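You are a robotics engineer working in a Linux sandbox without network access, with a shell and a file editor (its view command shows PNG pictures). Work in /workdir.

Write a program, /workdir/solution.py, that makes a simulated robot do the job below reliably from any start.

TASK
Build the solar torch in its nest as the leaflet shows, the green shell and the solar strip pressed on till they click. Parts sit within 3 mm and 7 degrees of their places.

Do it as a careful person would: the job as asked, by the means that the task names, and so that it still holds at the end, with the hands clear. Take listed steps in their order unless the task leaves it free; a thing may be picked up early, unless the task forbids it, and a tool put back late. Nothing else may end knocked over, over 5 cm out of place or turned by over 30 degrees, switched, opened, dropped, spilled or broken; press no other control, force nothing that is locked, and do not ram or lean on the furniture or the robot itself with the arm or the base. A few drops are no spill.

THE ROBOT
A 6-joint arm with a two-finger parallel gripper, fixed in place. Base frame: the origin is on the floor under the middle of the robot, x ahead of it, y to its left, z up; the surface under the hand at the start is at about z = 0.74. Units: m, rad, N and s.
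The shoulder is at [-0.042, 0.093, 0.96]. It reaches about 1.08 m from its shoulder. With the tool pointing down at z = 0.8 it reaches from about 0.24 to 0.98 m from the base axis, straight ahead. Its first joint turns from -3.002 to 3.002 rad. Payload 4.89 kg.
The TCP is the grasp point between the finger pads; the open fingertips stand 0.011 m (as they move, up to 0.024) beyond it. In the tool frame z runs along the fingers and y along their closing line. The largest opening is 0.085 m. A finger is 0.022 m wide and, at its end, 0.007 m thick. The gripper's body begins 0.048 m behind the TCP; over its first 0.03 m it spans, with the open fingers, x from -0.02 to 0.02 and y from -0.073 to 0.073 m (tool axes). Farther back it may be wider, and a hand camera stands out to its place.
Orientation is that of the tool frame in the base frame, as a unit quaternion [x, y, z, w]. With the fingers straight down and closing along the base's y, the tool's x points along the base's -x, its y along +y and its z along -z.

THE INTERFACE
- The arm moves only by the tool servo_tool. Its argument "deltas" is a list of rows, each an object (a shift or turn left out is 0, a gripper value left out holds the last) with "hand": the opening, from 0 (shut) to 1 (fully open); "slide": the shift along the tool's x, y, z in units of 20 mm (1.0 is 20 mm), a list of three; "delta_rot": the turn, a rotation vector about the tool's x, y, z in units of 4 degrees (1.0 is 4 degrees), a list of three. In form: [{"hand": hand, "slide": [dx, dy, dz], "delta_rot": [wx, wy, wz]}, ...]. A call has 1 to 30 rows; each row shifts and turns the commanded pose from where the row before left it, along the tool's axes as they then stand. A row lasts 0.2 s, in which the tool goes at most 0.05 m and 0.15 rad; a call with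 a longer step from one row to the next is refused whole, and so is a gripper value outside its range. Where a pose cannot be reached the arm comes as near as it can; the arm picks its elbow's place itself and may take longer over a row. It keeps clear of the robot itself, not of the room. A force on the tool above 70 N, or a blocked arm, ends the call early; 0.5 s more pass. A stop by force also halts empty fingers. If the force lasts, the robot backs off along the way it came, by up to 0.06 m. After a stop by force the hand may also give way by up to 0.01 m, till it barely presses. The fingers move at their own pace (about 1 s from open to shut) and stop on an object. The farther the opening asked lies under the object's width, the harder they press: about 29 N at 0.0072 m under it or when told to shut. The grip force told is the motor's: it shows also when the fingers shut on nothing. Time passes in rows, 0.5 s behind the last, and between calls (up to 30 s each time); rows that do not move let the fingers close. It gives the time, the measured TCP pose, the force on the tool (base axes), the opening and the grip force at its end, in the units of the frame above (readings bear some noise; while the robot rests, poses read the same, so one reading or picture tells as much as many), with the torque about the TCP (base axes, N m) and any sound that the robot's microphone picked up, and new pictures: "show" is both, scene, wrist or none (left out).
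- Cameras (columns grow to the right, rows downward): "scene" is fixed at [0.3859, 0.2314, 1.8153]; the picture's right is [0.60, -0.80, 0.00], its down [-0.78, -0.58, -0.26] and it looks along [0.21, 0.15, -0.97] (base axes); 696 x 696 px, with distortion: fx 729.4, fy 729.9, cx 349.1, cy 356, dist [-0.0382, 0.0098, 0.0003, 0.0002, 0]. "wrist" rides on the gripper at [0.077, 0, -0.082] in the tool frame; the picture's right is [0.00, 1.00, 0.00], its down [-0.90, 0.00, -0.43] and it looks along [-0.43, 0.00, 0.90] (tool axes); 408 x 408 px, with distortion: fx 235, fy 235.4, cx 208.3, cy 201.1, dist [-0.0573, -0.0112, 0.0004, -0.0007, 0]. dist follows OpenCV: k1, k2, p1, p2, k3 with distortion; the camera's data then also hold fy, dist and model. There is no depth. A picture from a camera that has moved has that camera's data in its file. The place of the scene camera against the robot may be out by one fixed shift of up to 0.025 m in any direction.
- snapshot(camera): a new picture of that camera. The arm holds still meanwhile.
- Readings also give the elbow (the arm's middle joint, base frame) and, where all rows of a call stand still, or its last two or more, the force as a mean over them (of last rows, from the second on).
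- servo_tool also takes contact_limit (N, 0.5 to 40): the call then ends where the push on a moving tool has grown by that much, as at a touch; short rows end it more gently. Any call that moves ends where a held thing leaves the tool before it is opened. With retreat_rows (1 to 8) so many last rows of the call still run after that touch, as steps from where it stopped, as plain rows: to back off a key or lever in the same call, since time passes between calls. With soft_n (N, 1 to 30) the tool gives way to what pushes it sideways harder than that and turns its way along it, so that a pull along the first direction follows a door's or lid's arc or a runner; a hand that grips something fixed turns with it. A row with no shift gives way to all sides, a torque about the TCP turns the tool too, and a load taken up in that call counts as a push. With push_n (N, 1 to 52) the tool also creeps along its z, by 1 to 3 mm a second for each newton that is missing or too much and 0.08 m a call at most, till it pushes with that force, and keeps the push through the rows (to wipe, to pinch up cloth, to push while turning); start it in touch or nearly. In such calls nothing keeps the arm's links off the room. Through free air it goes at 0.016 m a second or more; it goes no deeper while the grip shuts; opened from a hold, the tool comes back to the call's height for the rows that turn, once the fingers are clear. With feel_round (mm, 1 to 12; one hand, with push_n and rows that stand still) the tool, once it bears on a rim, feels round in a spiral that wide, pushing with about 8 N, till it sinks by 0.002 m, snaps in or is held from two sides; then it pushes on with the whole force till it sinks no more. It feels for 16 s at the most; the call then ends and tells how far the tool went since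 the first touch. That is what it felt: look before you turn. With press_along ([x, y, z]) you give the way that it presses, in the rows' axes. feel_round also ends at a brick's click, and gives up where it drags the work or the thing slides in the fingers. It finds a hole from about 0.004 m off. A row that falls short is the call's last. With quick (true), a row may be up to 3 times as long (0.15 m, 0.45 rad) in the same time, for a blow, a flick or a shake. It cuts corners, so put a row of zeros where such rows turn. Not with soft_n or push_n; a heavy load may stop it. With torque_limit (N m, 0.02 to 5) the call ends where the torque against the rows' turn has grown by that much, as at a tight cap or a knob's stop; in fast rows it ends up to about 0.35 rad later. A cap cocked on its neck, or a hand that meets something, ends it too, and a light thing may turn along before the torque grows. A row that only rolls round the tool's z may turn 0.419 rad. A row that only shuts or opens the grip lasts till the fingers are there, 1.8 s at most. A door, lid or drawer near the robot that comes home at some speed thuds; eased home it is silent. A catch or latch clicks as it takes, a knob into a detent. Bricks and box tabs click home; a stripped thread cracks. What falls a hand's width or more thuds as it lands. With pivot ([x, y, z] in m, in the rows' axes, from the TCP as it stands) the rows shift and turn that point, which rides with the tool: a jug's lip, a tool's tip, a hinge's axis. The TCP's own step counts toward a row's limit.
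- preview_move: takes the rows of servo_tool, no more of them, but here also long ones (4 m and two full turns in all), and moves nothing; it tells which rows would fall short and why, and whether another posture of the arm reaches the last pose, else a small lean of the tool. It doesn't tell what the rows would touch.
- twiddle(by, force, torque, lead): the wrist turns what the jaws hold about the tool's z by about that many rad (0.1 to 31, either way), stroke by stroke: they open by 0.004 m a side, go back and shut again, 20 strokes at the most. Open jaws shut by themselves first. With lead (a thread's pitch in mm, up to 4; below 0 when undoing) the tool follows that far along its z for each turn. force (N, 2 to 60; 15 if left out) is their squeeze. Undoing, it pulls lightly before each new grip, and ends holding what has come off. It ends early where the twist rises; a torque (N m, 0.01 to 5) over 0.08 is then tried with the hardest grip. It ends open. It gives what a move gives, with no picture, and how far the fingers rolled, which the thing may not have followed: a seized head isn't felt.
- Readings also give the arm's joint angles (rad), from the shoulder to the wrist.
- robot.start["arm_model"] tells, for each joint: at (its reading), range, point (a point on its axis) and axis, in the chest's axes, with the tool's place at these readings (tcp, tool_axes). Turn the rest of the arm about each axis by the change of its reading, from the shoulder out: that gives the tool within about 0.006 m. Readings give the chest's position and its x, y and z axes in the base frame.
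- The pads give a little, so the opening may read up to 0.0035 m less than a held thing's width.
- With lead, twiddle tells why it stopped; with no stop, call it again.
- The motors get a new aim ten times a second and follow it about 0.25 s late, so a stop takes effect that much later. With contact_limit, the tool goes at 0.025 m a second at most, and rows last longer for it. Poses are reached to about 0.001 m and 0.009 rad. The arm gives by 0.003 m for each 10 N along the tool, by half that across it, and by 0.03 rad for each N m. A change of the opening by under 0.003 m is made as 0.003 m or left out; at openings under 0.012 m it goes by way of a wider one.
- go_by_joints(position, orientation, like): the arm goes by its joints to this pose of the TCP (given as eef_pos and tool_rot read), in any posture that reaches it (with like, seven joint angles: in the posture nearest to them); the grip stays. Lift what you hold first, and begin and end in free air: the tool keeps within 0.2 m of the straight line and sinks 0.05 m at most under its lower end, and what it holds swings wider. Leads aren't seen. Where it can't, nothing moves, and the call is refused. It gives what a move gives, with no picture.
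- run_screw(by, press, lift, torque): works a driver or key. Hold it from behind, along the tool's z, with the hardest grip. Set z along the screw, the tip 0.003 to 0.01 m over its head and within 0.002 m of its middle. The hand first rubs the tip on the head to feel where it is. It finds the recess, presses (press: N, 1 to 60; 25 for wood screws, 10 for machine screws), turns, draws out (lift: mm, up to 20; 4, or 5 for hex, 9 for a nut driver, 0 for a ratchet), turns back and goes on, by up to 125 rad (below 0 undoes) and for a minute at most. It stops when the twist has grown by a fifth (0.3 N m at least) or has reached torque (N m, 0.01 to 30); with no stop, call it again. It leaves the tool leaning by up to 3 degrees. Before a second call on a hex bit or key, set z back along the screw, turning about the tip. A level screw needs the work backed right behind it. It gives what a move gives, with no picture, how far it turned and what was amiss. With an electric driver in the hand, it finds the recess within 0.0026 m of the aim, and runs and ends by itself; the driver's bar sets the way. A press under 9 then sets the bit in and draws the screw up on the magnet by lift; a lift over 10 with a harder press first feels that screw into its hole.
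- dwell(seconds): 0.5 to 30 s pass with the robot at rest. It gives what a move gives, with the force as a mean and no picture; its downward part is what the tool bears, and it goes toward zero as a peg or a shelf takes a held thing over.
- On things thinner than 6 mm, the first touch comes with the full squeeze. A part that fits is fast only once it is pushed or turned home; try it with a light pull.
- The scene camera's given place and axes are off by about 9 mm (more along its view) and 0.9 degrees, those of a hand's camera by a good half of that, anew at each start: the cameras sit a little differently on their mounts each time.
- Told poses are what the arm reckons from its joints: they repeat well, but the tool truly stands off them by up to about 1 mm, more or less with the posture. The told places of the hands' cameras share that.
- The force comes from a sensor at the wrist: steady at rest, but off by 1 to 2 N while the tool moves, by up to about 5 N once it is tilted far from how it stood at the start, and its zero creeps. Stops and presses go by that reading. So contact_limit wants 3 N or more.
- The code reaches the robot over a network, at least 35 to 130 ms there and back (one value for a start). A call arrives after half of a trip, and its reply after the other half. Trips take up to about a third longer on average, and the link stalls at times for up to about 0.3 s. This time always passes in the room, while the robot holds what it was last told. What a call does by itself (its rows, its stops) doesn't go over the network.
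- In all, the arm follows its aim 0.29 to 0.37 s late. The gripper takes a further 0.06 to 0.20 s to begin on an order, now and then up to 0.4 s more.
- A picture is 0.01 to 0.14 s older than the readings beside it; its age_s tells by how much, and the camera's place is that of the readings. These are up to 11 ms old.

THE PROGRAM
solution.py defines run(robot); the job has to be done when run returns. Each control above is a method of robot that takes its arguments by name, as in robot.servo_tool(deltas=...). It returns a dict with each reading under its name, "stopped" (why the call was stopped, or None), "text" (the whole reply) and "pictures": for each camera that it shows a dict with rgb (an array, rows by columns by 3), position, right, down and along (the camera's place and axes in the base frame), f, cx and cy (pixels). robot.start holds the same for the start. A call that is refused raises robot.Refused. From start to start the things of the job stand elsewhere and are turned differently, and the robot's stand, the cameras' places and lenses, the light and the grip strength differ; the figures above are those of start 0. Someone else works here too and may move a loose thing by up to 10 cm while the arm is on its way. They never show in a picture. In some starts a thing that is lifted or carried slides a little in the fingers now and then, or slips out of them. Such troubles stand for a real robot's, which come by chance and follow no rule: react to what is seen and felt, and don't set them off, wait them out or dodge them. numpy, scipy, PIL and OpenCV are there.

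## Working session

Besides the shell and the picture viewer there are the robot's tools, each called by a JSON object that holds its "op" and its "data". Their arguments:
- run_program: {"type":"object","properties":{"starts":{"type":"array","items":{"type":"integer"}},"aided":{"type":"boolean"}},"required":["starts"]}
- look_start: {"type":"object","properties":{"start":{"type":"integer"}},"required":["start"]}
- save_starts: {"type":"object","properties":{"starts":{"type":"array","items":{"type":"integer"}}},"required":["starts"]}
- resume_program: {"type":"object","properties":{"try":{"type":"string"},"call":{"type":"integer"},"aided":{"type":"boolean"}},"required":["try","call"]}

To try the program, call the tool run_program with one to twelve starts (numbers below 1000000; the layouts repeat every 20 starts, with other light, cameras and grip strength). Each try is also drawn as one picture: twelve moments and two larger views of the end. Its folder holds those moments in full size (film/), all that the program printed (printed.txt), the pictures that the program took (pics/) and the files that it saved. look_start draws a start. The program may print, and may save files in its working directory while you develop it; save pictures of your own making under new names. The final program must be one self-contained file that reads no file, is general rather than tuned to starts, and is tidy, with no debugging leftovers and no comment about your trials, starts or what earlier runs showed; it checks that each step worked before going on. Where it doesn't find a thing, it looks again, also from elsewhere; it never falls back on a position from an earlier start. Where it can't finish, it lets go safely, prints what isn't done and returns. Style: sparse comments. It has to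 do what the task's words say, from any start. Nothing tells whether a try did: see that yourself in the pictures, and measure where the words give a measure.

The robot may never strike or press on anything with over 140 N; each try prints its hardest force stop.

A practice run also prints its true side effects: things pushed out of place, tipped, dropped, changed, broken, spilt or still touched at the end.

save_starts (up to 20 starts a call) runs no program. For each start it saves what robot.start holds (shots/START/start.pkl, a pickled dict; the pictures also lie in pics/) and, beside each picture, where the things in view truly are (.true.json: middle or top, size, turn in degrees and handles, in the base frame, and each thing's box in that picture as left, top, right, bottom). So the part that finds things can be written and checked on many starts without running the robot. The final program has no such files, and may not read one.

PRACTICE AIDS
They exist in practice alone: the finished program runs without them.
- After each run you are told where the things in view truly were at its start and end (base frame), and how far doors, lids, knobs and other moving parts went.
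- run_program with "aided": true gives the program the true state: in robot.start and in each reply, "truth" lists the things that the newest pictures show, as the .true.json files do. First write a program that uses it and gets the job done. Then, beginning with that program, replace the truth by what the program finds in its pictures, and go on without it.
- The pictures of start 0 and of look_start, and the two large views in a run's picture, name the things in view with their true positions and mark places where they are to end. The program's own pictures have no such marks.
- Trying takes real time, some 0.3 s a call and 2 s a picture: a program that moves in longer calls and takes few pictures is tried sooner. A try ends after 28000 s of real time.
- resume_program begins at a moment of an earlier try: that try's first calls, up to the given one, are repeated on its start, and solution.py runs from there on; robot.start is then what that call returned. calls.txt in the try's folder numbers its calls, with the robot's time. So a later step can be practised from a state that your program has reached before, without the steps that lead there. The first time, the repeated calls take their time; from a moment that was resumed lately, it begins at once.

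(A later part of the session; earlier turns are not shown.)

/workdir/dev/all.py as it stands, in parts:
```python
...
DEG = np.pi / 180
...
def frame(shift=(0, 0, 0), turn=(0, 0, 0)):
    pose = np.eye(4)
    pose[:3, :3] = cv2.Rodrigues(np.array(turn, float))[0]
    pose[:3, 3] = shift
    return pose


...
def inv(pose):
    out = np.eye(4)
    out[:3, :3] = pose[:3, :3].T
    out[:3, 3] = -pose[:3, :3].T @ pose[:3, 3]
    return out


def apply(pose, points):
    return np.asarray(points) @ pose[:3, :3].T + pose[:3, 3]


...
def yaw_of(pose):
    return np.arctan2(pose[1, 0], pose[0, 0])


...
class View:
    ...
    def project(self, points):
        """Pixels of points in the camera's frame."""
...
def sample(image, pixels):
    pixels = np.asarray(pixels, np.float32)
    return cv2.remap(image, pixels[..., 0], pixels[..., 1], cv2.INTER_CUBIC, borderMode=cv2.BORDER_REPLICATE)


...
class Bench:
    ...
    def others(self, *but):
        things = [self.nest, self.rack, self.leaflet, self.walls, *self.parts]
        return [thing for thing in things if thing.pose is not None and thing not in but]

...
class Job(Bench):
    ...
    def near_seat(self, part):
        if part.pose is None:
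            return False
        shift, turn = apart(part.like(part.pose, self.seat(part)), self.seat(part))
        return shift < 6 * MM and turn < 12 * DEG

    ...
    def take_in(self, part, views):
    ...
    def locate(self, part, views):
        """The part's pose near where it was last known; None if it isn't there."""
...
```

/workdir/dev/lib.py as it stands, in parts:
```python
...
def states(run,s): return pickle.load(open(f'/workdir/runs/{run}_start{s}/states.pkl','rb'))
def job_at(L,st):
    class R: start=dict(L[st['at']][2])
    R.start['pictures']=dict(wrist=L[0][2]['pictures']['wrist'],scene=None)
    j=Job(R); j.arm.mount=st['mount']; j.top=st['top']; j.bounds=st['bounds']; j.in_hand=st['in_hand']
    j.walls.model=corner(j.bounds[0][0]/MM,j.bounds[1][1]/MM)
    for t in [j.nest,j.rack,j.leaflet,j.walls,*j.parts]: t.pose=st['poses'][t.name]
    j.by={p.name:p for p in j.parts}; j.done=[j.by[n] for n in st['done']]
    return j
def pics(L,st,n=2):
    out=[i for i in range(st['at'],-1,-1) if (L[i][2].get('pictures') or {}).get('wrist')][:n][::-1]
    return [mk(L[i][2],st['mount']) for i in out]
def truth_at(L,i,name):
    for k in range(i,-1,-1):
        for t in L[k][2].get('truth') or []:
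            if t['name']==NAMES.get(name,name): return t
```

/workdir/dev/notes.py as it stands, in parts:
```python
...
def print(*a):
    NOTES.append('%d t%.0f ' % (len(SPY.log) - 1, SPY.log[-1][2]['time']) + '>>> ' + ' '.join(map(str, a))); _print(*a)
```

```bash
cd /workdir; cat src/e_arm.py src/f_bench.py
```

```text
# ---------------------------------------------------------------- arm

SHOULDER = np.array([0.06, 0.0, 0.96])
DOWN = frame(turn=np.pi * Y)
OPEN = 0.085


class Trouble(Exception):
    """Something went amiss that another attempt may mend."""


def raised(pose, height):
    return moved(pose, height * Z)


def bearing(point):
    return np.arctan2(point[1] - SHOULDER[1], point[0] - SHOULDER[0])


def pointing(position, heading, tilt=0.0):
    """The tool looking down and along the heading; a tilt swings the fingers back under the camera."""
    return flat(position, heading) @ DOWN @ frame(turn=tilt * Y)


def wrist(position, axis):
    """For a tool along axis: the fifth joint's axis, and the middles of the three wrist joints."""
    last = position - 0.242 * axis
    x, y, _ = last - SHOULDER
    swing = np.arctan2(y, x) - np.arcsin(min(0.1333 / np.hypot(x, y), 1))
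    across = np.array([-np.sin(swing), np.cos(swing), 0])
    ahead = unit(np.cross(axis, across))
    return ahead, np.array([last - 0.0997 * ahead - 0.1333 * across, last - 0.0997 * ahead, last])


def roll_of(pose):
    ahead = wrist(pose[:3, 3], pose[:3, 2])[0]
    return np.arctan2(pose[:3, 1] @ ahead, -pose[:3, 0] @ ahead)


def reachable(pose):
    return 0.25 < np.linalg.norm(wrist(pose[:3, 3], pose[:3, 2])[1][0] - SHOULDER) < 0.802 and abs(roll_of(pose)) < 2.98


def lifted(pose, height):
    """The pose raised to that height, and drawn in where the arm would not reach it there."""
    high, inward = raised(pose, max(height - pose[2, 3], 0)), -flat(Z, bearing(pose[:3, 3]))[:3, 0]
    poses = (moved(high, share * (high[2, 3] - pose[2, 3]) * inward) for share in np.arange(0, 0.7, 0.1))
    return next(filter(reachable, poses), high)


def arm_points(pose, gap):
    ball = 0.075 * unit(np.array(list(product((-1, 0, 1), repeat=3)), float))
    joints = wrist(pose[:3, 3], pose[:3, 2])[1]
    return np.vstack([apply(pose, hand_points(round(gap / MM))), (joints[:, None] + ball).reshape(-1, 3)])


def between(start, end, share):
    """A pose on the straight way, rolled so that the last joint stays in its range."""
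    position = start[:3, 3] + share * (end[:3, 3] - start[:3, 3])
    axis = unit(start[:3, 2] + share * (end[:3, 2] - start[:3, 2]))
    roll = roll_of(start) + share * (roll_of(end) - roll_of(start))
    ahead = wrist(position, axis)[0]
    return from_axes(position, np.sin(roll) * ahead + np.cos(roll) * np.cross(ahead, axis), axis)


def way(start, goals, step):
    """Poses through the goals, each within one row of the one before."""
    poses = []
    for goal in goals:
        marks = [between(start, goal, i / 8) for i in range(9)]
        count = int(8 * max(max(shift / step, turn / 0.12) for shift, turn in map(apart, marks, marks[1:]))) + 1
        poses += [between(start, goal, (i + 1) / count) for i in range(count)]
        start = goal
    return poses


class Arm:
    """Absolute moves on top of the relative rows; a Kalman filter follows the commanded pose."""

    NOISE = np.diag([0.0004 ** 2] * 3 + [0.003 ** 2] * 3)

    def __init__(self, robot):
        self.robot, self.sounds = robot, []
        self.read(robot.start)
        self.aim, self.doubt = self.pose, self.NOISE
        self.mount = inv(self.pose) @ camera_pose(robot.start["pictures"]["wrist"])

    def read(self, reply):
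        self.reply = reply
        self.pose = frame(reply["eef_pos"], Rotation.from_quat(reply["tool_rot"]).as_rotvec())
        self.gap = reply["finger_gap"]
        self.sounds += [str(reply["heard"])] if reply.get("heard") else []

    def view(self):
        return View(self.reply["pictures"]["wrist"], self.pose, self.gap, self.mount)

    def follow(self, start, touching):
        """Updates the commanded pose from the reading after a call."""
        error = np.r_[self.pose[:3, 3] - self.aim[:3, 3], turn_of(self.pose @ inv(self.aim))]
        lever = np.eye(6)
        lever[:3, 3:] = np.cross(np.eye(3), self.aim[:3, 3] - start[:3, 3]).T
        self.doubt = lever @ self.doubt @ lever.T + 0.01 * self.NOISE
        spread = np.linalg.inv(self.doubt + self.NOISE)
        if self.reply["stopped"] or (error @ spread @ error > 30 and not touching):
            self.aim, self.doubt = self.pose, 4 * self.NOISE
        elif not touching:
            gain = self.doubt @ spread
            self.doubt = self.doubt - gain @ self.doubt
            self.aim = moved(self.aim, *np.split(gain @ error, 2))

    def go(self, *goals, gap=None, step=0.04, rest=0, show=False, touching=False, **options):
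        """Moves through the goals; False if the move was stopped."""
        poses = way(self.aim, goals, step) + [goals[-1] if goals else self.aim] * rest
        while poses:
            start, rows = self.aim, []
            for pose in poses[:30]:
                delta = inv(self.aim) @ pose
                rows.append({"slide": (delta[:3, 3] / 0.02).tolist(), "delta_rot": (turn_of(delta) / (4 * DEG)).tolist()})
                self.aim = pose
            if gap is not None:
                rows[0]["hand"] = float(np.clip(gap / OPEN, 0, 1))
            poses = poses[30:]
            try:
                self.read(self.robot.servo_tool(deltas=rows, show="wrist" if show and not poses else "none", **options))
            except self.robot.Refused as refusal:
                self.aim = start
                raise Trouble(refusal)
            self.follow(start, touching)
            if self.reply["stopped"]:
                return False
        return True

    def hand(self, gap):
        self.read(self.robot.servo_tool(deltas=[{"hand": float(np.clip(gap / OPEN, 0, 1))}]))


# ---------------------------------------------------------------- finding things and moving among them

class Bench:
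    """Knows where the things are and keeps the arm clear of them."""

    HIGH = 0.33  # over the top, above everything that stands on it
    LOOSE = 0.033  # height of the tallest loose part

    def __init__(self, robot):
        self.arm = Arm(robot)
        self.scene = robot.start["pictures"]["scene"]
        self.parts = make_parts()
        self.nest, self.rack, self.leaflet = Thing("nest", nest()), Thing("rack", rack()), Thing("leaflet", leaflet())
        self.walls = Thing("walls", None)
        self.top, self.bounds = 0.74, None
        self.held = self.in_hand = None
        self.surveys = 0

    def others(self, *but):
        things = [self.nest, self.rack, self.leaflet, self.walls, *self.parts]
        return [thing for thing in things if thing.pose is not None and thing not in but]

    def clearance(self, tool, gap, things, floor=0.0):
        """The least distance of the arm and its load from the things, and from a floor over the top."""
        points = arm_points(tool, gap)
        if self.held:
            points = np.vstack([points, apply(tool @ self.in_hand, self.held.model.skin(6 * MM))])
        return min([points[:, 2].min() - self.top - floor] + [t.model.distance(apply(inv(t.pose), points)) for t in things])

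    def free(self, tool, gap):
        return reachable(tool) and self.clearance(tool, gap, self.others(), self.LOOSE) > 0.01

    def move(self, *goals, **options):
        if not self.arm.go(*goals, **options):
            raise Trouble(self.arm.reply["stopped"])

    def route(self, goal, gap):
        """The ends of the lowest free way across to over the goal, or None."""
        start, gaps = self.arm.aim, {self.arm.gap, self.arm.gap if gap is None else gap}
        for height in np.arange(min(start[2, 3], goal[2, 3]), self.top + 0.4, 0.01):
            a, b = lifted(start, height), lifted(goal, height)
            if all(self.free(pose, g) for pose in [a, b] + way(a, [b], 0.02) for g in gaps):
                return a, b
        return None

    def travel(self, goal, gap=None, **options):
        """Goes up, across and down to the goal."""
        ends = self.route(goal, gap)
        if not ends:
            raise Trouble("there is no free way")
        a, b = ends
        if gap is not None:
            self.move(a)
        self.move(a, a, b, b, goal, gap=gap, **options)

    def picture(self, tool):
        self.travel(tool, None if self.arm.gap > 0.08 else OPEN, rest=1, show=True)
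        return self.arm.view()

    def look(self, point, turn, distance=0.16, tilt=0):
        """A picture of the point, from as near to the given turn off its bearing and the tilt (degrees) as is free."""
        changes = product((0, 20, -20, 40, -40, 70, -70), (0, 15, -15, -30, -45), (0, 0.025, 0.05, 0.09, 0.14))
        for yaw, lean, extra in sorted(changes, key=lambda c: abs(c[0]) / 40 + abs(c[1]) / 20 + c[2] / 0.04):
            tool = pointing(point, bearing(point) + (turn + yaw) * DEG, (tilt + lean) * DEG)
            tool = tool @ frame(-apply(self.arm.mount, (distance + extra) * Z))
            if self.free(tool, OPEN) and self.route(tool, OPEN):
                return self.picture(tool)
        raise Trouble("there is no place to look from")

    def overlook(self, point, turn, tilt):
        """A picture from high up, with the wrist over the point."""
        centre = (*point[:2], self.top + self.HIGH + 0.242 * np.cos(tilt * DEG))
        tool = pointing(centre, bearing(point) + turn * DEG, tilt * DEG) @ frame(0.242 * Z)
        self.rise()
        return self.picture(tool)

    def rise(self):
        for height in np.arange(self.top + self.HIGH, self.arm.aim[2, 3] + 0.01, -0.02):
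            if reachable(lifted(self.arm.aim, height)):
                return self.move(lifted(self.arm.aim, height))

    def find_nest(self):
        """Looks from over the middle of what the scene camera shows of the bench."""
        scene = View(self.scene, frame(9 * Z), OPEN, frame(-9 * Z) @ camera_pose(self.scene))
        plan = Plan([scene], (*scene.eye[:2], self.top), 1.5, 0.02, [])
        middle = plan.points[plan.bare.ravel()].mean(0)
        found = []
        for tilt, turn in product((30, 10), (0, 90, -90, 150)):
            view = self.overlook(middle, turn, tilt)
            plan = Plan([view], (*view.eye[:2], self.top), 0.5, 0.006, [])
            for point in blobs(self.nest, plan)[:4]:
                pose = search(self.nest, [view], point, 0.04, [], [Z], 1)[0][1]
                for way_round in (pose, pose @ frame(turn=np.pi * Z)):
                    found.append(fit(self.nest.model, [view], way_round, [], (5, 5, 1), (0.1, 0.1, 3))[::-1])
            quality, self.nest.pose = best(found)
            note("nest", quality)
            if quality > 0.74:
                return
        if quality < 0.55:
            raise Trouble("the nest was not found")

    def panorama(self):
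        """Pictures of the whole bench, from other sides each time."""
        turns = np.arange(-150, 151, 60) + (0, 15, -15)[self.surveys % 3] * np.array([0, 1, 1, 1, 1, 0])
        self.surveys += 1
        return [self.overlook(self.nest.middle, turn, 35) for turn in turns[::1 if roll_of(self.arm.aim) > 0 else -1]]

    def find_furniture(self, views):
        """The bench's edges, the walls to its left and behind it, and the leaflet that stands behind the nest."""
        plan = Plan(views, self.nest.pose[:3, 3], 0.8, 0.008, [self.nest])
        _, labels, stats, _ = cv2.connectedComponentsWithStats(cv2.morphologyEx(np.uint8(plan.bare), cv2.MORPH_OPEN, np.ones((5, 5))))
        points = apply(inv(self.nest.pose), plan.points[labels.ravel() == 1 + stats[1:, cv2.CC_STAT_AREA].argmax()])
        self.bounds = points.min(0)[:2], points.max(0)[:2]
        self.walls.model, self.walls.pose = corner(self.bounds[0][0] / MM, self.bounds[1][1] / MM), self.nest.pose
        found, others = [], self.others(self.leaflet)
        for x, y in product((-0.12, 0.12), (0.18, 0.28)):
            point = apply(self.nest.pose, (x, y, 0))
            near = nearest(views, point)
            poses = [self.leaflet.resting(Z, yaw_of(self.nest.pose) + yaw * DEG, point) for yaw in range(-36, 37, 6)]
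            pose = match_colours(self.leaflet, near, poses, 0.15, others, 40)[0][2]
            found.append(refine(self.leaflet, near, refine(self.leaflet, near, pose, others)[1], others))
        self.leaflet.pose = best(found)[1]
        note("leaflet", [f[2:] for f in found], self.bounds)

    def calibrate(self):
        stations = [(135, 0, -0.06), (45, 20, 0.06), (-45, 0, 0.06), (-135, 20, -0.06)][::1 if roll_of(self.arm.aim) < 0 else -1]
        views = [self.look(apply(self.nest.pose, (x, 0, 0.015)), turn, 0.19, tilt) for turn, tilt, x in stations]
        # All views share this matrix, so the earlier ones are corrected too.
        self.arm.mount[:], self.nest.pose, quality = calibrate(self.nest, views)
        self.top = self.nest.pose[2, 3]
        note("calibrated", quality, self.nest.pose[:3, 3], yaw_of(self.nest.pose) / DEG)
        if quality < 0.5:
            raise Trouble("the camera could not be calibrated")
        return views

    def on_bench(self, point):
        local = apply(inv(self.nest.pose), point)[:2]
        return (local > self.bounds[0]).all() and (local < self.bounds[1]).all()

    def find(self, things, views):
        """Places the things by their colours and shapes, the large ones first."""
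        for thing in things:
            thing.pose = None
        for thing in sorted(things, key=lambda t: -t.model.radius):
            others, radius = self.others(), thing.model.radius
            plan = Plan(views, self.nest.pose[:3, 3] + 0.008 * Z, 0.72, max(radius / 12, 0.003), others)
            found = []
            for point in [p - 0.008 * Z for p in blobs(thing, plan) if self.on_bench(p)][:4]:
                merit, pose, *more = search(thing, nearest(views, point), point, 0.6 * radius + 0.005, others, thing.ups)[0]
                found.append((merit - 0.4 * sum(np.linalg.norm(point - p) < 0.02 for p in thing.refuted), pose, *more))
                if found[-1][0] > 0.95:
                    break
            thing.pose = best(found)[1]
            note("find", thing, [f[2:] for f in found])

    def racked(self, part):
        return self.rack.pose @ frame(np.array(RACK_PLACES[part.name]) * MM)

    def survey(self):
        """Finds everything, and calibrates the camera on the way."""
        self.arm.mount = find_mount(self.arm.view())
        self.find_nest()
        views = self.panorama()
        self.find_furniture(views)
        views += self.calibrate()
        self.find([self.rack], views)
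        if self.rack.pose is None:
            raise Trouble("the rack was not found")
        strip, shares = self.parts[-1], []
        for self.rack.pose in (self.rack.pose, self.rack.pose @ frame(turn=np.pi * Z)):
            near = nearest(views, self.rack.middle)
            shares.append((match_colours(strip, near, [self.racked(strip)], 0.015, self.others())[0][1], self.rack.pose))
        self.rack.pose = best(shares)[1]
        note("rack", [s[0] for s in shares])
        for part in self.parts:
            part.pose = self.racked(part) if part.name in RACK_PLACES else None
        self.find([part for part in self.parts if part.pose is None], views)
        return True
```

```bash
cd /workdir; cat src/g_job.py
```

```text
# ---------------------------------------------------------------- the job

@dataclass
class Grip:
    """The tool's pose on a part that lies at pose, with the part's width and the opening to come with."""

    tool: np.ndarray
    pose: np.ndarray
    width: float
    opening: float

    def at(self, pose):
        return pose @ inv(self.pose) @ self.tool

    def suits(self, gap):
        return 0.5 * self.width < gap < self.width + 6 * MM


class Job(Bench):
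    def __init__(self, robot):
        super().__init__(robot)
        self.lower, self.lens, self.green, self.strip = (self.parts[i] for i in (0, -3, -2, -1))
        self.pressed = self.green, self.strip
        self.done, self.grip, self.lean = [], None, 0

    def seat(self, part):
        if part is self.lower:
            return self.nest.pose @ frame(PARTING * Z)
        return (self.green if part is self.strip else self.lower).pose @ frame(np.array(part.seat) * MM)

    def seated(self, part):
        """Whether the part lies in its place; for those that are pressed on, whether it is ready for that."""
        seat = self.seat(part)
        off = inv(seat) @ part.like(part.pose, seat)
        shift = apply(off, part.model.middle) - part.model.middle
        shift[2] -= np.clip(shift[2], -2.3 * MM * (part is self.strip), 1 * MM)
        note("off seat", part, shift / MM, turn_of(off) / DEG)
        if part in self.pressed:
            return np.linalg.norm(shift * (1, 0.5, 1)) < 2.5 * MM and np.linalg.norm(turn_of(off) * (0.4, 1, 1)) < 4 * DEG
        return np.linalg.norm(shift) < 2.2 * MM and np.linalg.norm(turn_of(off)) < 6 * DEG

    def near_seat(self, part):
        if part.pose is None:
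            return False
        shift, turn = apart(part.like(part.pose, self.seat(part)), self.seat(part))
        return shift < 6 * MM and turn < 12 * DEG

    def in_nest(self, point):
        return (np.abs(apply(inv(self.nest.pose), point)[:2]) < (0.112, 0.05)).all()

    def on_rack(self, thing):
        return (np.abs(apply(inv(self.rack.pose), thing.middle)[:2]) < (0.125, 0.035)).all()

    def on_furniture(self, point):
        return any(t.model.distance(apply(inv(t.pose), [(*point[:2], self.top + 0.004)])) < 0 for t in (self.nest, self.rack))

    # ---- looking

    def follow_torch(self, views):
        """The torch shifts a little in the nest, and rocks between two flats."""
        closed = self.green in self.done
        shell, seat, found = self.green if closed else self.lower, self.seat(self.lower), []
        for y, roll in product((-0.8, 0.8), [self.lean] if closed else (-2.5, 2.5)):
            pose = seat @ frame(y * MM * Y, roll * DEG * X)
            found.append(fit(shell.model, views, pose, self.others(shell, self.lower), (0.5, 0.5, 0.3),
                             (0.02 if closed else 2, 0.1, 0.3), (3, 2, 1.5, 1.5), seat[:3, :3])[::-1])
        quality, pose = best(found)
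        note("torch", [f[0] for f in found], (inv(seat) @ pose)[:3, 3] / MM, turn_of(inv(seat) @ pose) / DEG)
        if quality > 0.4:
            shell.pose = self.lower.pose = pose

    def study(self, part):
        """Two close pictures of the part; the lens in the torch shows best from the head's side."""
        point, side = part.middle, 1 if roll_of(self.arm.aim) < 0 else -1
        turn = (0, 25, -25, 70, -70)[len(part.refuted) % 5]
        if part is self.lens and self.in_nest(point):
            turn = 0.3 * turn + (yaw_of(self.nest.pose) - bearing(point)) / DEG % 360 - 180
        views = [self.look(point, turn + side * change, 0.14 + 0.7 * part.model.radius) for change in (45, -45)]
        note("state", "inspect", part)
        self.take_in(part, views)
        return views

    def take_in(self, part, views):
        point = part.middle
        if np.linalg.norm(point - self.rack.middle) < 0.13:
            before = self.rack.pose
            pose, quality = fit(self.rack.model, views, before, self.others(self.rack), (2, 2, 0.05), (0.02, 0.02, 0.5))
            for thing in [p for p in self.others(self.nest) if quality > 0.4 and self.on_rack(p)]:
                thing.pose = pose @ inv(before) @ thing.pose
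        if self.in_nest(point) and self.near_seat(self.lower) and (self.green in self.done or not self.near_seat(self.green)):
            self.follow_torch(views)

    def at_seat(self, part, views):
        seat = part.pose if part is self.lower else self.seat(part)
        return [polish(part, views, seat @ frame(x * MM * X), self.others(part), hops=0) for x in (-1, 0, 1)]

    def locate(self, part, views):
        """The part's pose near where it was last known; None if it isn't there."""
        others, ground, seat = self.others(part), np.r_[part.middle[:2], self.top], self.seat(part)
        found = self.at_seat(part, views) if self.near_seat(part) and part is not self.strip else []

        def add(items):
            found.extend(item for item in items if part is self.lower or possible(part, item[1], others, self.top))

        if best(found)[0] < 0.58 and part.foot[2] > self.top + 0.004:
            pose = seat if self.near_seat(part) and part is not self.lower else part.pose
            starts = [slide(part, views, pose, others)[2]] + [pose] * (part is not self.strip)
            add(polish(part, views, start, others) for start in starts)
            if apart(pose, seat)[0] < 0.03 and part.model.radius < 0.04:
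                centre, tilts = frame(part.model.middle), product((0, 20, -20), range(-36, 37, 12))
                tipped = [seat @ centre @ frame(2 * MM * Z, (a * DEG, b * DEG, 0)) @ inv(centre) for a, b in tilts]
                add(shortlist(part, views, tipped, others))
        if best(found)[0] < 0.58:
            poses = [item[1] for item in search(part, views, ground, 0.05, others, part.ups, 5)]
            add(polish(part, views, pose, others, True) for pose in poses[:3] if not self.on_furniture(apply(pose, part.model.middle)))
        if best(found)[0] < 0.58 and min(t.model.distance(apply(inv(t.pose), [ground]), 0.1) for t in others) < 0.06:
            add(shortlist(part, views, rummage(part, views, ground, 0.045, others), others))
        note("locate", part, [f[2:] for f in found])
        merit, pose, *_ = best(found)
        return pose if merit > (0.56 if self.in_nest(ground) else 0.48) else None

    def inspect(self, part):
        """Fixes the part's pose from close by."""
        if part.pose is None:
            self.find([part], self.panorama())
        if part.pose is None:
            raise Trouble("it was not found")
        views = self.study(part)
        pose = self.locate(part, views)
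        if pose is None:
            part.refuted.append(part.foot)
            self.find([part], views)
            raise Trouble("it is not where it was")
        part.pose = pose
        note("truth", part)
        return views

    # ---- choosing grips

    def fits(self, part, tool, width):
        """The widest opening with which the hand can come down to that pose, or None."""
        if not (reachable(tool) and reachable(raised(tool, 0.11)) and tool[2, 2] < -0.62 and abs(tool[2, 1]) < 0.4):
            return None
        others = self.others(part, self.lower) if self.near_seat(part) else self.others(part)
        for opening in (width + 14 * MM, width + 9 * MM, width + 5 * MM):
            if all(self.clearance(raised(tool, h), gap, others, -1.5 * MM) > 1 * MM for h, gap in ((0, width), (0, opening), (0.02, opening))):
                return opening
        return None

    def direct_grip(self, part, pose):
        """A grip with which the part can go from that pose straight to its seat."""
        seat, found = self.seat(part), []
        obstacles = [thing for thing in self.others(part, self.nest, *self.done) if thing is not self.rack]
        for rank, (x, y, z, turn, width) in enumerate(part.grips):
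            width *= MM
            for same, flip in product(part.looks_like(pose), (0, 180)):
                local = pointing((x * MM, y * MM, z * MM + tip(width)), (turn + flip) * DEG)
                opening = self.fits(part, same @ local, width)
                if opening and reachable(seat @ local) and self.clearance(seat @ local, opening, obstacles) > 2 * MM:
                    rolls = np.array([roll_of(tool) for tool in (self.arm.aim, same @ local, seat @ local)])
                    cost = rank + 0.2 * np.abs(np.diff(rolls)).sum() - 250 * (opening - width) + 20 * (same @ local)[2, 2]
                    found.append((-cost, Grip(same @ local, same, width, opening)))
        return best(found)[1]

    def free_spot(self, part):
        """A clear place on the bench, near the front of the nest."""
        spots = sorted(product(np.arange(-0.3, 0.31, 0.03), np.arange(-0.26, -0.09, 0.03)), key=lambda s: np.hypot(s[0], s[1] + 0.1))
        points = [apply(self.nest.pose, (x, y, 0)) for x, y in spots]
        points = [p for p in points if np.linalg.norm((p - SHOULDER)[:2]) > 0.42]

        def room(point):
            least = min(t.model.distance(apply(inv(t.pose), [point + 0.005 * Z]), 0.2) for t in self.others(part))
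            return min(least - part.model.radius, 0.05)

        return max(points, key=room)

    def any_grips(self, part):
        """Grips from any side, the steep and deep ones first; a skew one turns a part that is free to follow."""
        skews = (0, 15, -15, 30, -30) if part.foot[2] < self.top + 0.004 else (0,)
        ways = product((0, 15, -15, 30, -30, 38, -38, 45, -45), skews, ((9, 0), (5, 0), (2, 0), (2, 4), (2, 9)))
        ways = sorted(ways, key=lambda w: abs(w[0]) / 30 + abs(w[1]) / 10 - w[2][0] / 5 + w[2][1] / 8)
        for (tilt, skew, (depth, aside)), (middle, axis, width), same, sign in product(ways, part.holds, part.looks_like(part.pose), (1, -1)):
            y = frame(turn=skew * DEG * Z)[:3, :3] @ same[:3, :3] @ axis * sign
            if abs(y[2]) > 0.4 or (aside and abs(tilt) < 30):
                continue
            width = width * MM + abs(np.sin(skew * DEG)) * part.model.radius
            tool = from_axes(apply(same, np.array(middle) * MM), y, unit(y * y[2] - Z)) @ frame(turn=tilt * DEG * Y)
            tool = tool @ frame((aside * MM * np.sign(tool[2, 0]), 0, depth * MM - tip(width)))
            points = apply(inv(tool) @ same, part.model.skin(3 * MM))
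            opening = gripper(round(width / MM) + 4).distance(points) > 0 and self.fits(part, tool, width)
            if opening and gripper(round(opening / MM)).distance(points) > 0:
                yield Grip(tool, same, width, opening)

    def detour(self, part):
        """A grip, and a pose to set the part down in from which it can be taken better."""
        spot, grips = self.free_spot(part), list(self.any_grips(part))
        leaning = [part.ups[0] + 0.55 * side for side in (X, -X, Y, -Y) if part.model.high[2] < part.model.radius < 0.04]
        ups = [part.ups[0], *leaning, *(up for up in part.ups[1:] if unit(np.array(up)) @ part.pose[2, :3] < 0.9)]
        rests = [[part.resting(up, yaw * DEG, spot) for yaw in range(0, 360, 15)] for up in ups]
        if part.name in RACK_PLACES:
            rests.insert(0, part.looks_like(self.racked(part), True))
        for poses, grip in product(rests, grips):
            steep = [pose for pose in poses if grip.at(pose)[2, 2] < -0.62]
            for pose in sorted(steep, key=lambda p: abs(roll_of(grip.at(p)) - roll_of(grip.tool))):
                if self.fits(part, grip.at(pose), grip.width):
                    return grip, pose
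        raise Trouble("there is no way to take it")

    # ---- handling

    def check_hold(self):
        if not self.grip.suits(self.arm.gap):
            raise Trouble("it left the fingers")

    def descend(self, *tools, limit=5):
        """Goes gently down through the poses or to a touch; gives the height left."""
        self.arm.go(*tools, step=0.004, contact_limit=limit)
        return self.arm.pose[2, 3] - tools[-1][2, 3]

    def pick(self, part, grip, views):
        self.travel(raised(grip.tool, 0.035), grip.opening, rest=1, show=True)
        view, others = self.arm.view(), self.others(part)
        note("state", "hover", part)
        before = min(fit(part.model, [v], grip.pose, others, (1, 1, 0.1), (0.1, 0.1, 1))[1] for v in views)
        now = fit(part.model, [view], grip.pose, others, (1, 1, 0.1), (0.1, 0.1, 1))
        note("hover", part, before, now[1], (inv(grip.pose) @ now[0])[:3, 3] / MM)
        if now[1] < 0.45 * before:
            raise Trouble("it has been moved")
        if self.descend(grip.tool, limit=6) > 2.5 * MM:
            raise Trouble("something is in the fingers' way")
        slip = (inv(grip.tool) @ self.arm.pose)[:3, 3] * (1, 0, 1)
        self.arm.hand(0)
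        if not grip.suits(self.arm.gap):
            self.arm.hand(grip.opening)
            raise Trouble("the fingers did not close on it")
        self.grip, self.held, self.in_hand, part.pose = grip, part, frame(-slip) @ inv(grip.tool) @ grip.pose, None
        note("gripped", part, self.arm.gap / MM, slip / MM, grip.opening / MM)
        self.move(raised(self.arm.aim, 0.025), step=0.013)
        self.check_hold()

    def look_in_hand(self):
        """Follows a slide of the held part, from the newest picture."""
        view, found = self.arm.view(), []
        note("state", "hand", self.held)
        model, pinch = self.held.model, view.tool @ frame((tip(view.gap) - 0.005) * Z)
        centre = view.tool @ self.in_hand @ frame(model.middle)
        for drop, swing in product((0, 3, 6, 9), (0, 3, -3, 6, -6, 10, -10)):
            pose = raised(pinch @ frame(turn=swing * DEG * Y) @ inv(pinch) @ view.tool @ self.in_hand, -drop * MM)
            pose, quality = fit(model, [view], pose, [], (0.08, 0.03, 2), (0.03, 1, 0.03), axes=view.tool[:3, :3])
            shift, turn = apart(pose @ frame(model.middle), centre)
            found.append((quality - 0.022 * (shift / MM + turn / DEG), inv(view.tool) @ pose))
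        note("in hand", self.held, found[0][0], best(found)[0])
        merit, pose = best(found)
        if merit > 0.25:
            note("slid", (pose - self.in_hand)[:3, 3] / MM, turn_of(pose @ inv(self.in_hand)) / DEG)
            self.in_hand = pose

    def put(self, pose, way_in):
        """Lowers the held part to the pose, feeling about where it catches."""
        part, lead = self.held, way_in.lead * MM
        self.travel(raised(pose, lead + 0.014) @ inv(self.in_hand), rest=1, show=True)
        for x, y in [(0, 0), (1, 0), (-1, 0), (0, 1), (0, -1), (1, 1), (-1, -1), (1, -1), (-1, 1)]:
            def tool(height, ahead=0.0):
                shift = apply(flat(height * Z, yaw_of(pose)), ((1.3 * x + ahead) * MM, 1.3 * y * MM, 0))
                return moved(pose, shift) @ inv(self.in_hand)

            self.check_hold()
            self.look_in_hand()
            note("truth", part)
            lowest = max(pose[2, 3] + way_in.floor * MM - apply(tool(0), tip(self.arm.gap) * Z)[2], -2.5 * MM)
            self.move(tool(max(lead, lowest) + 4 * MM), step=0.01)
            bend = [tool(lowest + h * MM, a * way_in.ahead) for h, a in ((6.5, 0), (5, 1), (1, 1)) if way_in.ahead]
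            height = lowest + self.descend(*bend, tool(lowest), limit=8 if part is self.lower else 5)
            self.check_hold()
            note("down", part, (x, y), height / MM, lowest / MM, (inv(tool(0)) @ self.arm.pose)[:3, 3] / MM, bool(self.arm.reply["stopped"]))
            if height < max(way_in.slack * MM, lowest + 1.2 * MM):
                return self.release(pose)
            self.move(raised(self.arm.aim, max(lead - height, 0) + 0.014), step=0.01, rest=2, show=True)
        raise Trouble("it does not go in")

    def release(self, pose):
        part, self.held = self.held, None
        part.pose = pose
        self.arm.hand(max(self.grip.width, self.arm.gap, 4 * MM) + 9 * MM)
        self.move(raised(self.arm.aim, 0.02), step=0.01)

    def press(self, part):
        """Presses the part on with the shut fingers till it clicks, so that the torch ends on a known flat."""
        keel = apply(inv(self.nest.pose) @ self.lower.pose, (-0.0114, 0, -0.017))
        self.lean = 3 if keel[1] > 0 else -3
        spot = (0, -self.lean * MM, 0.039 if part is self.strip else 0.035)
        tools = [self.nest.pose @ frame(keel, self.lean * DEG * X) @ pointing(spot + tip(0) * Z, flip) for flip in (0, np.pi)]
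        tool = min(tools, key=lambda t: abs(roll_of(t) - roll_of(self.arm.aim)) - 9 * reachable(t))
        self.travel(raised(tool, 0.012), 0.0, rest=3)
        left = self.descend(raised(tool, -0.006), limit=4)
        note("touch", left / MM - 6, keel[1] / MM)
        for force in (23, 29, 36):
            if not self.clicked():
                self.arm.go(rest=7, push_n=force, touching=True)
                note("push", force, (inv(tool) @ self.arm.pose)[:3, 3] / MM, self.arm.sounds)
        self.arm.aim = self.arm.pose
        self.move(raised(self.arm.aim, 0.02), step=0.01)
        return self.clicked()

    def clicked(self):
        return any(word in sound for sound in self.arm.sounds for word in ("snap", "click"))

    def let_go(self):
        """Sets down what is still held, and lifts the hand clear."""
        part = self.held
        if part:
            self.arm.hand(0)
            now = self.arm.pose @ self.in_hand
            middle = apply(now, part.model.middle)
            if self.arm.gap > 1.2 * MM:
                spot = self.free_spot(part)
                pose = moved(now, spot - np.r_[middle[:2], apply(now, part.model.points)[:, 2].min()])
                self.travel(raised(pose @ inv(self.in_hand), 0.02))
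                self.descend(raised(pose @ inv(self.in_hand), -0.012))
                self.release(pose)
            else:
                self.held, part.pose = None, part.resting(part.ups[0], yaw_of(now), np.r_[middle[:2], self.top])
        self.arm.go(raised(self.arm.aim, 0.03), step=0.015)

    def step(self, part):
        """Brings the part one step nearer to its place; True once it is there."""
        if part in self.pressed and self.clicked():
            return True
        views = self.inspect(part)
        if self.seated(part):
            if part not in self.pressed or self.press(part):
                return True
            views = self.inspect(part)
        grip = self.direct_grip(part, part.pose)
        if grip:
            self.pick(part, grip, views)
            self.put(self.seat(part), part.way_in)
        else:
            grip, pose = self.detour(part)
            note("detour", part, grip.tool[:3, 2], grip.width, pose[2, :3])
            self.pick(part, grip, views)
            self.put(pose, WayIn(10, 4.8))
        return False

    def persist(self, name, action, attempts):
        """Repeats the action till it gives True, and clears the hand after each trouble."""
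        troubled = False
        for _ in range(attempts):
            try:
                if troubled:
                    self.let_go()
                troubled = False
                if action():
                    return
            except Trouble as trouble:
                print(f"{name}: {trouble}")
                troubled = True
        raise Trouble(f"no success with the {name}")

    def install(self, part):
        self.arm.sounds.clear()
        self.persist(part.name, lambda: self.step(part), 14)
        self.done.append(part)

    def check_inside(self):
        """Before the torch is closed: a part may have been nudged while a later one went in."""
        views = self.study(self.lower)
        for part in self.parts[1:-3]:
            merit, part.pose, *_ = best(self.at_seat(part, views))
            note("check", part, merit)
            if merit < 0.48 or not self.seated(part) or part not in self.done:
                self.done = [other for other in self.done if other is not part]
                self.install(part)
        return True

    def build(self):
        self.persist("survey", self.survey, 3)
        for part in self.parts:
            if part is self.green:
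                self.persist("inner parts", self.check_inside, 2)
            if part is self.strip:
                self.persist("torch", lambda: self.study(self.green), 3)
            self.install(part)

    def withdraw(self):
        self.let_go()
        self.rise()
        return True


def run(robot):
    job = Job(robot)
    try:
        job.build()
    except Trouble as trouble:
        print(f"Stopped: {trouble}.")
    try:
        job.persist("retreat", job.withdraw, 3)
    except Trouble as trouble:
        print(f"Stopped: {trouble}.")
    left = [part.name for part in job.parts if part not in job.done]
    print("Not fitted: " + ", ".join(left) if left else "The torch is built.")
```

```bash
cd /workdir; cat dev/lib.py dev/notes.py dev/spy.py dev/t_loc.py dev/sumup.py dev/final.py dev/tr.py dev/sub.py dev/t_plan.py
```

```text
import sys,pickle,time,glob,json; sys.path.insert(0,'/workdir/dev')
from mont import mont
exec(compile(''.join(open(f).read() for f in sorted(glob.glob('/workdir/src/[a-z]_*.py'))),'/workdir/dev/all.py','exec'))
open('/workdir/dev/all.py','w').write(''.join(open(f).read() for f in sorted(glob.glob('/workdir/src/[a-z]_*.py'))))
np.set_printoptions(precision=2,suppress=True,linewidth=200)
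def load(run): return pickle.load(open(glob.glob(f'/workdir/runs/{run}*/log.pkl')[0],'rb'))
MOUNT0=frame((.0769,0,-.0815),(0,np.radians(-25.51),0))@frame(turn=(0,0,np.pi/2))
FIX0=frame(np.array([1.80,-1.50,10.6])*MM,np.array([-7.3,1.2,-4.4])*MM)
def tool(r): return frame(r['eef_pos'],Rotation.from_quat(r['tool_rot']).as_rotvec())
def mk(r,mount=MOUNT0@FIX0):
    v=View(r['pictures']['wrist'],tool(r),r['finger_gap'],mount); v.rgb=r['pictures']['wrist']['rgb']; return v
def overlay(v,items,scale=2,crop=None,col=(0,0,255)):
    im=cv2.resize((255*(v.rgb[...,::-1]/255.)**.8).astype(np.uint8),None,fx=scale,fy=scale,interpolation=cv2.INTER_CUBIC)
    for m,P in items:
        pts,*_=m.outline((inv(P)@v.pose)[:3,3],2.5/235); px=v.project(apply(inv(v.pose)@P,pts))
        for p in px[v.inside(px)]: cv2.circle(im,tuple(np.round(((p+.5)*scale-.5)*16).astype(int)),12,col,-1,cv2.LINE_AA,4)
    if crop is not None:
        c=(v.project(apply(inv(v.pose),[crop[0]]))[0]*scale).astype(int); r=int(crop[1]*scale)
        im=cv2.getRectSubPix(im,(2*r,2*r),tuple(map(float,c)))
    return im
def pr(P): return '%s %s'%(P[:3,3]*1e3,np.degrees(Rotation.from_matrix(P[:3,:3]).as_euler('xyz')))
TRUTH=pickle.load(open('/workdir/dev/truth.pkl','rb'))
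def true_nest(s):
    t=TRUTH[s%20]['round lens']; return flat((*t['centre'][:2],.74),round(t['yaw']/45)*45*DEG)@frame((-.1805,.0396,0))
def spy(run,s): return pickle.load(open(f'/workdir/runs/{run}_start{s}/log.pkl','rb'))
def told(r):
    c=r['pictures']['wrist']; return inv(tool(r))@from_axes(c['position'],unit(np.array(c['down'])),unit(np.array(c['along'])))
NAMES={'lower shell':'lower shell','pin block':'charging pin block','battery':'torch battery','circuit board':'circuit board','switch':'switch block','lamp cup':'lamp cup','lens':'round lens','green shell':'upper shell','solar strip':'solar strip','leaflet':'leaflet'}
def note(*a): pass
def states(run,s): return pickle.load(open(f'/workdir/runs/{run}_start{s}/states.pkl','rb'))
def job_at(L,st):
    class R: start=dict(L[st['at']][2])
    R.start['pictures']=dict(wrist=L[0][2]['pictures']['wrist'],scene=None)
    j=Job(R); j.arm.mount=st['mount']; j.top=st['top']; j.bounds=st['bounds']; j.in_hand=st['in_hand']
    j.walls.model=corner(j.bounds[0][0]/MM,j.bounds[1][1]/MM)
    for t in [j.nest,j.rack,j.leaflet,j.walls,*j.parts]: t.pose=st['poses'][t.name]
    j.by={p.name:p for p in j.parts}; j.done=[j.by[n] for n in st['done']]
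    return j
def pics(L,st,n=2):
    out=[i for i in range(st['at'],-1,-1) if (L[i][2].get('pictures') or {}).get('wrist')][:n][::-1]
    return [mk(L[i][2],st['mount']) for i in out]
def truth_at(L,i,name):
    for k in range(i,-1,-1):
        for t in L[k][2].get('truth') or []:
            if t['name']==NAMES.get(name,name): return t


_NAMES={'lower shell':'lower shell','pin block':'charging pin block','battery':'torch battery','circuit board':'circuit board','switch':'switch block','lamp cup':'lamp cup','lens':'round lens','green shell':'upper shell','solar strip':'solar strip','leaflet':'leaflet'}
def _fmt(a):
    if isinstance(a, Thing): return a.name
    if isinstance(a, (float, np.floating)): return '%.2f' % a if abs(a) > .8 or a == 0 else ('%.3f' % a).rstrip('0')[:5]
    if isinstance(a, (list, tuple, np.ndarray)): return '[' + ' '.join(_fmt(x) for x in a) + ']'
    return str(a)
NOTES, STATES = [], []
def note(*a):
    import sys
    log = SPY.log
    if a[0] == 'state':
        job = sys._getframe(1).f_locals['self']
        STATES.append(dict(tag=a[1], part=a[2].name, at=len(log) - 1, mount=job.arm.mount.copy(), top=job.top, bounds=job.bounds, done=[p.name for p in job.done], in_hand=job.in_hand,
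                           poses={t.name: t.pose for t in [job.nest, job.rack, job.leaflet, job.walls, *job.parts]}))
        return
    if a[0] in ('truth', 'find'):
        part = a[1]; job = sys._getframe(1).f_locals['self']
        pose = part.pose if part.pose is not None else (job.arm.pose @ job.in_hand if job.held is part else None)
        ts = [t for _, _, r in log[-(1 if a[0] == 'truth' else 12):] for t in r.get('truth') or [] if t['name'] == _NAMES.get(part.name)]
        if ts and pose is not None:
            t = ts[-1]; R = flat(Z, yaw_of(pose))[:3, :3]
            a = a + ('err', (apply(pose, part.model.middle) - t['centre']) @ R / MM, 'yaw %.0f' % ((yaw_of(pose) / DEG - t['yaw'] + 180) % 360 - 180), 'tilt %.0f/%s' % (np.arccos(min(pose[2, 2], 1)) / DEG, t['tilt']))
        elif a[0] == 'truth': return
    NOTES.append('%d t%.0f ' % (len(log) - 1, log[-1][2]['time']) + ' '.join(_fmt(x) for x in a))
_print = print
def print(*a):
    NOTES.append('%d t%.0f ' % (len(SPY.log) - 1, SPY.log[-1][2]['time']) + '>>> ' + ' '.join(map(str, a))); _print(*a)


import pickle as _pickle, traceback as _traceback
_run = run
class _Spy:
    def __init__(self, robot):
        self._r = robot; self.Refused = robot.Refused; self.log = []
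        self.start = self._keep('start', {}, robot.start)
    def _keep(self, name, kw, reply):
        r = dict(reply)
        if r.get('pictures'): r['pictures'] = {k: v for k, v in r['pictures'].items() if k == 'wrist'}
        self.log.append((name, kw, r))
        out = dict(reply); out.pop('truth', None); return out
    def __getattr__(self, name):
        def call(**kw): return self._keep(name, kw, getattr(self._r, name)(**kw))
        return call
def run(robot):
    global SPY
    SPY = _Spy(robot)
    try: _run(SPY)
    except Exception: print(_traceback.format_exc())
    finally:
        _pickle.dump(SPY.log, open('log.pkl', 'wb')); _pickle.dump(STATES, open('states.pkl', 'wb')); open('notes.txt', 'w').write('\n'.join(NOTES) + '\n')
import sys,lib; from lib import *
def err(L,st,p,pose):
    t=truth_at(L,st['at'],p.name); return (apply(pose,p.model.middle)-t['centre'])@flat(Z,yaw_of(pose))[:3,:3]/MM, (yaw_of(pose)/DEG-t['yaw']+90)%180-90 if p.symmetry else (yaw_of(pose)/DEG-t['yaw']+180)%360-180, np.arccos(min(1,pose[2,0 if p.symmetry==ROUND else 2]))/DEG-t['tilt']
if __name__=='__main__':
  out=[]; lib.note=lambda *a: out.append(a)
  for spec in sys.argv[2:]:
    run,s=spec.split('/'); L=spy(run,s); lastbad=None
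    for st in states(run,s):
        if st['tag']!='inspect': continue
        j=job_at(L,st); p=j.by[st['part']]; vs=pics(L,st); j.lean=3
        if p in j.done and p is not j.lower: continue
        t=truth_at(L,st['at'],p.name); far=np.linalg.norm(p.middle-t['centre'])>.05
        if far and lastbad==p.name: continue
        if far: lastbad=p.name
        t0=time.time(); j.take_in(p,vs); pose=j.locate(p,vs); f=out[-1][2]; dt=time.time()-t0
        if pose is None: bad=not far; txt='none'
        else:
            e,y,ti=err(L,st,p,pose); bad=np.abs(e[:2]).max()>1.9 or abs(e[2])>2.6 or (abs(y)>3 and p.symmetry!=ROUND) or abs(ti)>5; txt='%s %.0f %.0f'%(e,y,ti)
        if bad or sys.argv[1]=='all' or dt>5 or (pose is not None and max(a[0] for a in f)<.56): print(spec,st['at'],p.name[:7],'BAD' if bad else 'ok','far' if far else '',txt,' '.join('%.2f/%.2f'%a for a in f),'%.0fs'%dt,flush=True)
import sys,re; from lib import *
SEAT={'charging pin block':(-69.5,0,-2.6),'torch battery':(-32.85,0,-2),'circuit board':(6.7,0,3.9),'switch block':(31.8,0,-2.4),'lamp cup':(60.2,0,-.4),'round lens':(78.85,0,-1.2),'upper shell':(0,0,14),'solar strip':(-11.4,0,17.7)}
for d in sorted(sum((glob.glob(f'/workdir/runs/{r}_start*') for r in sys.argv[1:]),[]),key=lambda d:(d[14:17],int(d.split('start')[-1]))):
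    N=open(d+'/notes.txt').read().splitlines(); ev=[]
    for x in N:
        w=x.split(' ',2)
        if '>>>' in x: ev.append(w[0]+':'+w[2][4:60])
        elif w[2].startswith('detour'): ev.append(w[0]+':'+re.match(r'[a-z ]+',w[2]).group(0).strip())
        elif w[2].startswith('down') and not '[0 0]' in w[2]: ev.append(w[0]+':retry')
        elif w[2].startswith('push') and not w[2].startswith('push 23'): ev.append(w[0]+':'+w[2][:7])
    g=[re.match(r'gripped ([a-z ]+)',x.split(' ',2)[2]).group(1).split()[-1] for x in N if ' gripped ' in x]
    print(d[14:],N[-1].split()[1],'grips',len(g),[k for k in dict.fromkeys(g) if g.count(k)>1+(k=='shell')],' | '.join(ev)[:600])
import sys; from lib import *
for d in sorted(sum((glob.glob(f'/workdir/runs/{r}_start*') for r in sys.argv[1:]),[])):
    run,s=d[14:17],d.split('start')[-1]; L=spy(run,s); R=flat(Z,yaw_of(true_nest(int(s))))[:3,:3]; row=[]; P=make_parts()
    for p in P[1:]:
        for i in range(len(L)-1,-1,-1):
            T={t['name']:t for t in L[i][2].get('truth') or []}
            if NAMES[p.name] in T: break
        t=T[NAMES[p.name]]; sh=truth_at(L,i,'lower shell'); rel=(np.array(t['centre'])-sh['centre'])@R/MM+P[0].model.middle/MM+(0,0,1.2)-np.array(p.seat)-p.model.middle/MM
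        tilt=abs((t['tilt']+45)%90-45); row.append('%s %.0f%s'%(p.name.split()[-1][:3],np.linalg.norm(rel),'/%d'%tilt if tilt>3 else ''))
    print(d[14:],' '.join(row))
import sys; from lib import *
run,s,name=sys.argv[1:4]; L=spy(run,s); last=None; a,b=([int(x) for x in sys.argv[4:6]]+[0,9999][len(sys.argv)-4:]); N=true_nest(int(s))
for i,(n,k,r) in enumerate(L[:b]):
    for t in r.get('truth') or []:
        if t['name']==NAMES.get(name,name) and i>=a:
            c=(tuple(t['centre']),t['yaw'],t['tilt'])
            if c!=last: print(i,np.round(apply(inv(N),t['centre'])/MM),round(t['yaw']-yaw_of(N)/DEG),t['tilt'],end=' | ')
            last=c
print()
def sub(p,*pairs):
    p='/workdir/'+p; s=open(p).read()
    for a,b in pairs:
        assert s.count(a)==1,(p,a,s.count(a)); s=s.replace(a,b)
    open(p,'w').write(s)
import sys,lib; from lib import *
L=spy('015',5); S=states('015',5); rng=np.random.default_rng(int(sys.argv[1]))
for name in sys.argv[2:]:
    st=[s for s in S if s['part']==name and s['tag']=='inspect'][0]
    for up in make_parts()[[p.name for p in make_parts()].index(name)].ups:
        j=job_at(L,st); p=j.by[name]; t0=time.time()
        p.pose=p.resting(up,rng.uniform(0,6.3),apply(j.nest.pose,(rng.uniform(-.1,.15),-.1,0))); txt=[]
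        for k in range(5):
            g=j.direct_grip(p,p.pose)
            if g: txt.append('direct(tilt %.0f)'%np.degrees(np.arccos(-g.tool[2,2]))); break
            try: g,p.pose=j.detour(p)
            except Trouble as e: txt.append(str(e)); break
            txt.append('w%.0f tilt %.0f>%.0f up%s z%.0f'%(g.width/MM,np.degrees(np.arccos(-g.tool[2,2])),np.degrees(np.arccos(-g.at(p.pose)[2,2])),p.pose[2,:3].round(1),(p.foot[2]-j.top)/MM))
            if p.foot[2]<j.top+.002: u=max(p.ups,key=lambda u:unit(np.array(u))@p.pose[2,:3]); p.pose=p.resting(u,yaw_of(p.pose),p.foot) if unit(np.array(u))@p.pose[2,:3]<.99 else p.pose
        print(name,np.round(up,2),' | '.join(txt),'%.0fs'%(time.time()-t0),flush=True)
```

```bash
cd /workdir; ls runs | tr '\n' ' '; cat > dev/t_way.py <<'E'
import sys,lib; from lib import *
def spot(views,point,colour):
    out=[]
    for v in views:
        px=v.project(apply(inv(v.pose),[point])); out.append(sample(v.tones,px[None])[0,0])
    return np.array(out)
rows=[]
for d in sorted(sum((glob.glob(f'/workdir/runs/{r}_start*') for r in sys.argv[2:]),[])):
    run,s=d[14:17],d.split('start')[-1]; L=spy(run,s)
    for st in states(run,s):
        if st['tag']!='inspect' or st['part']!=sys.argv[1]: continue
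        j=job_at(L,st); p=j.by[st['part']]; vs=pics(L,st); t=truth_at(L,st['at'],p.name)
        if p.pose is None or np.linalg.norm(p.middle-t['centre'])>.02 or t['tilt']>5: continue
        j.lean=3; j.take_in(p,vs)
        pose=j.locate(p,vs)
        if pose is None: print(d,'none'); continue
        wrong=abs((yaw_of(pose)/DEG-t['yaw']+180)%360-180)>90
        C=frame(p.model.middle); twin=pose@C@frame(turn=np.pi*Z)@inv(C)
        if wrong: pose,twin=twin,pose
        rows.append((run,s,st['at'],wrong,j.near_seat(p),pose,twin,vs,j.others(p),p))
for r in rows:
    for v in r[7]: v.rgb=None
pickle.dump([(r[:7]+([(v.tool,v.mount,v.gap) for v in r[7]],)) for r in rows],open('/workdir/dev/way_%s.pkl'%sys.argv[1].split()[-1],'wb'))
print(len(rows),sum(r[3] for r in rows))
E
(time python3 dev/t_way.py "circuit board" 016 017) 2>&1 | tail -5 & (time python3 dev/t_way.py battery 016 017) 2>&1 | tail -5; wait
```

```text
002_start0 003_start0 004_start0 005_start0 006_start0 007_start0 008_start0 009_start0 009_start1 009_start2 009_start3 009_start4 009_start5 009_start6 009_start7 009_start8 009_start9 010_start0 010_start11 010_start13 010_start14 010_start15 010_start16 010_start18 010_start19 010_start2 010_start3 010_start6 010_start8 011_start0 011_start1 011_start3 011_start4 012_start4 013_start4 014_start4 015_start10 015_start12 015_start2 015_start5 015_start6 015_start7 015_start8 015_start9 016_start11 016_start13 016_start14 016_start15 016_start16 016_start17 016_start18 016_start19 017_start20 017_start21 017_start22 017_start23 017_start24 017_start26 017_start27 017_start28 017_start30 017_start32 017_start37 017_start38 42 0

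real	1m8.922s
user	1m10.831s
sys	0m1.156s
43 3

real	1m22.227s
user	1m22.086s
sys	0m1.080s
```

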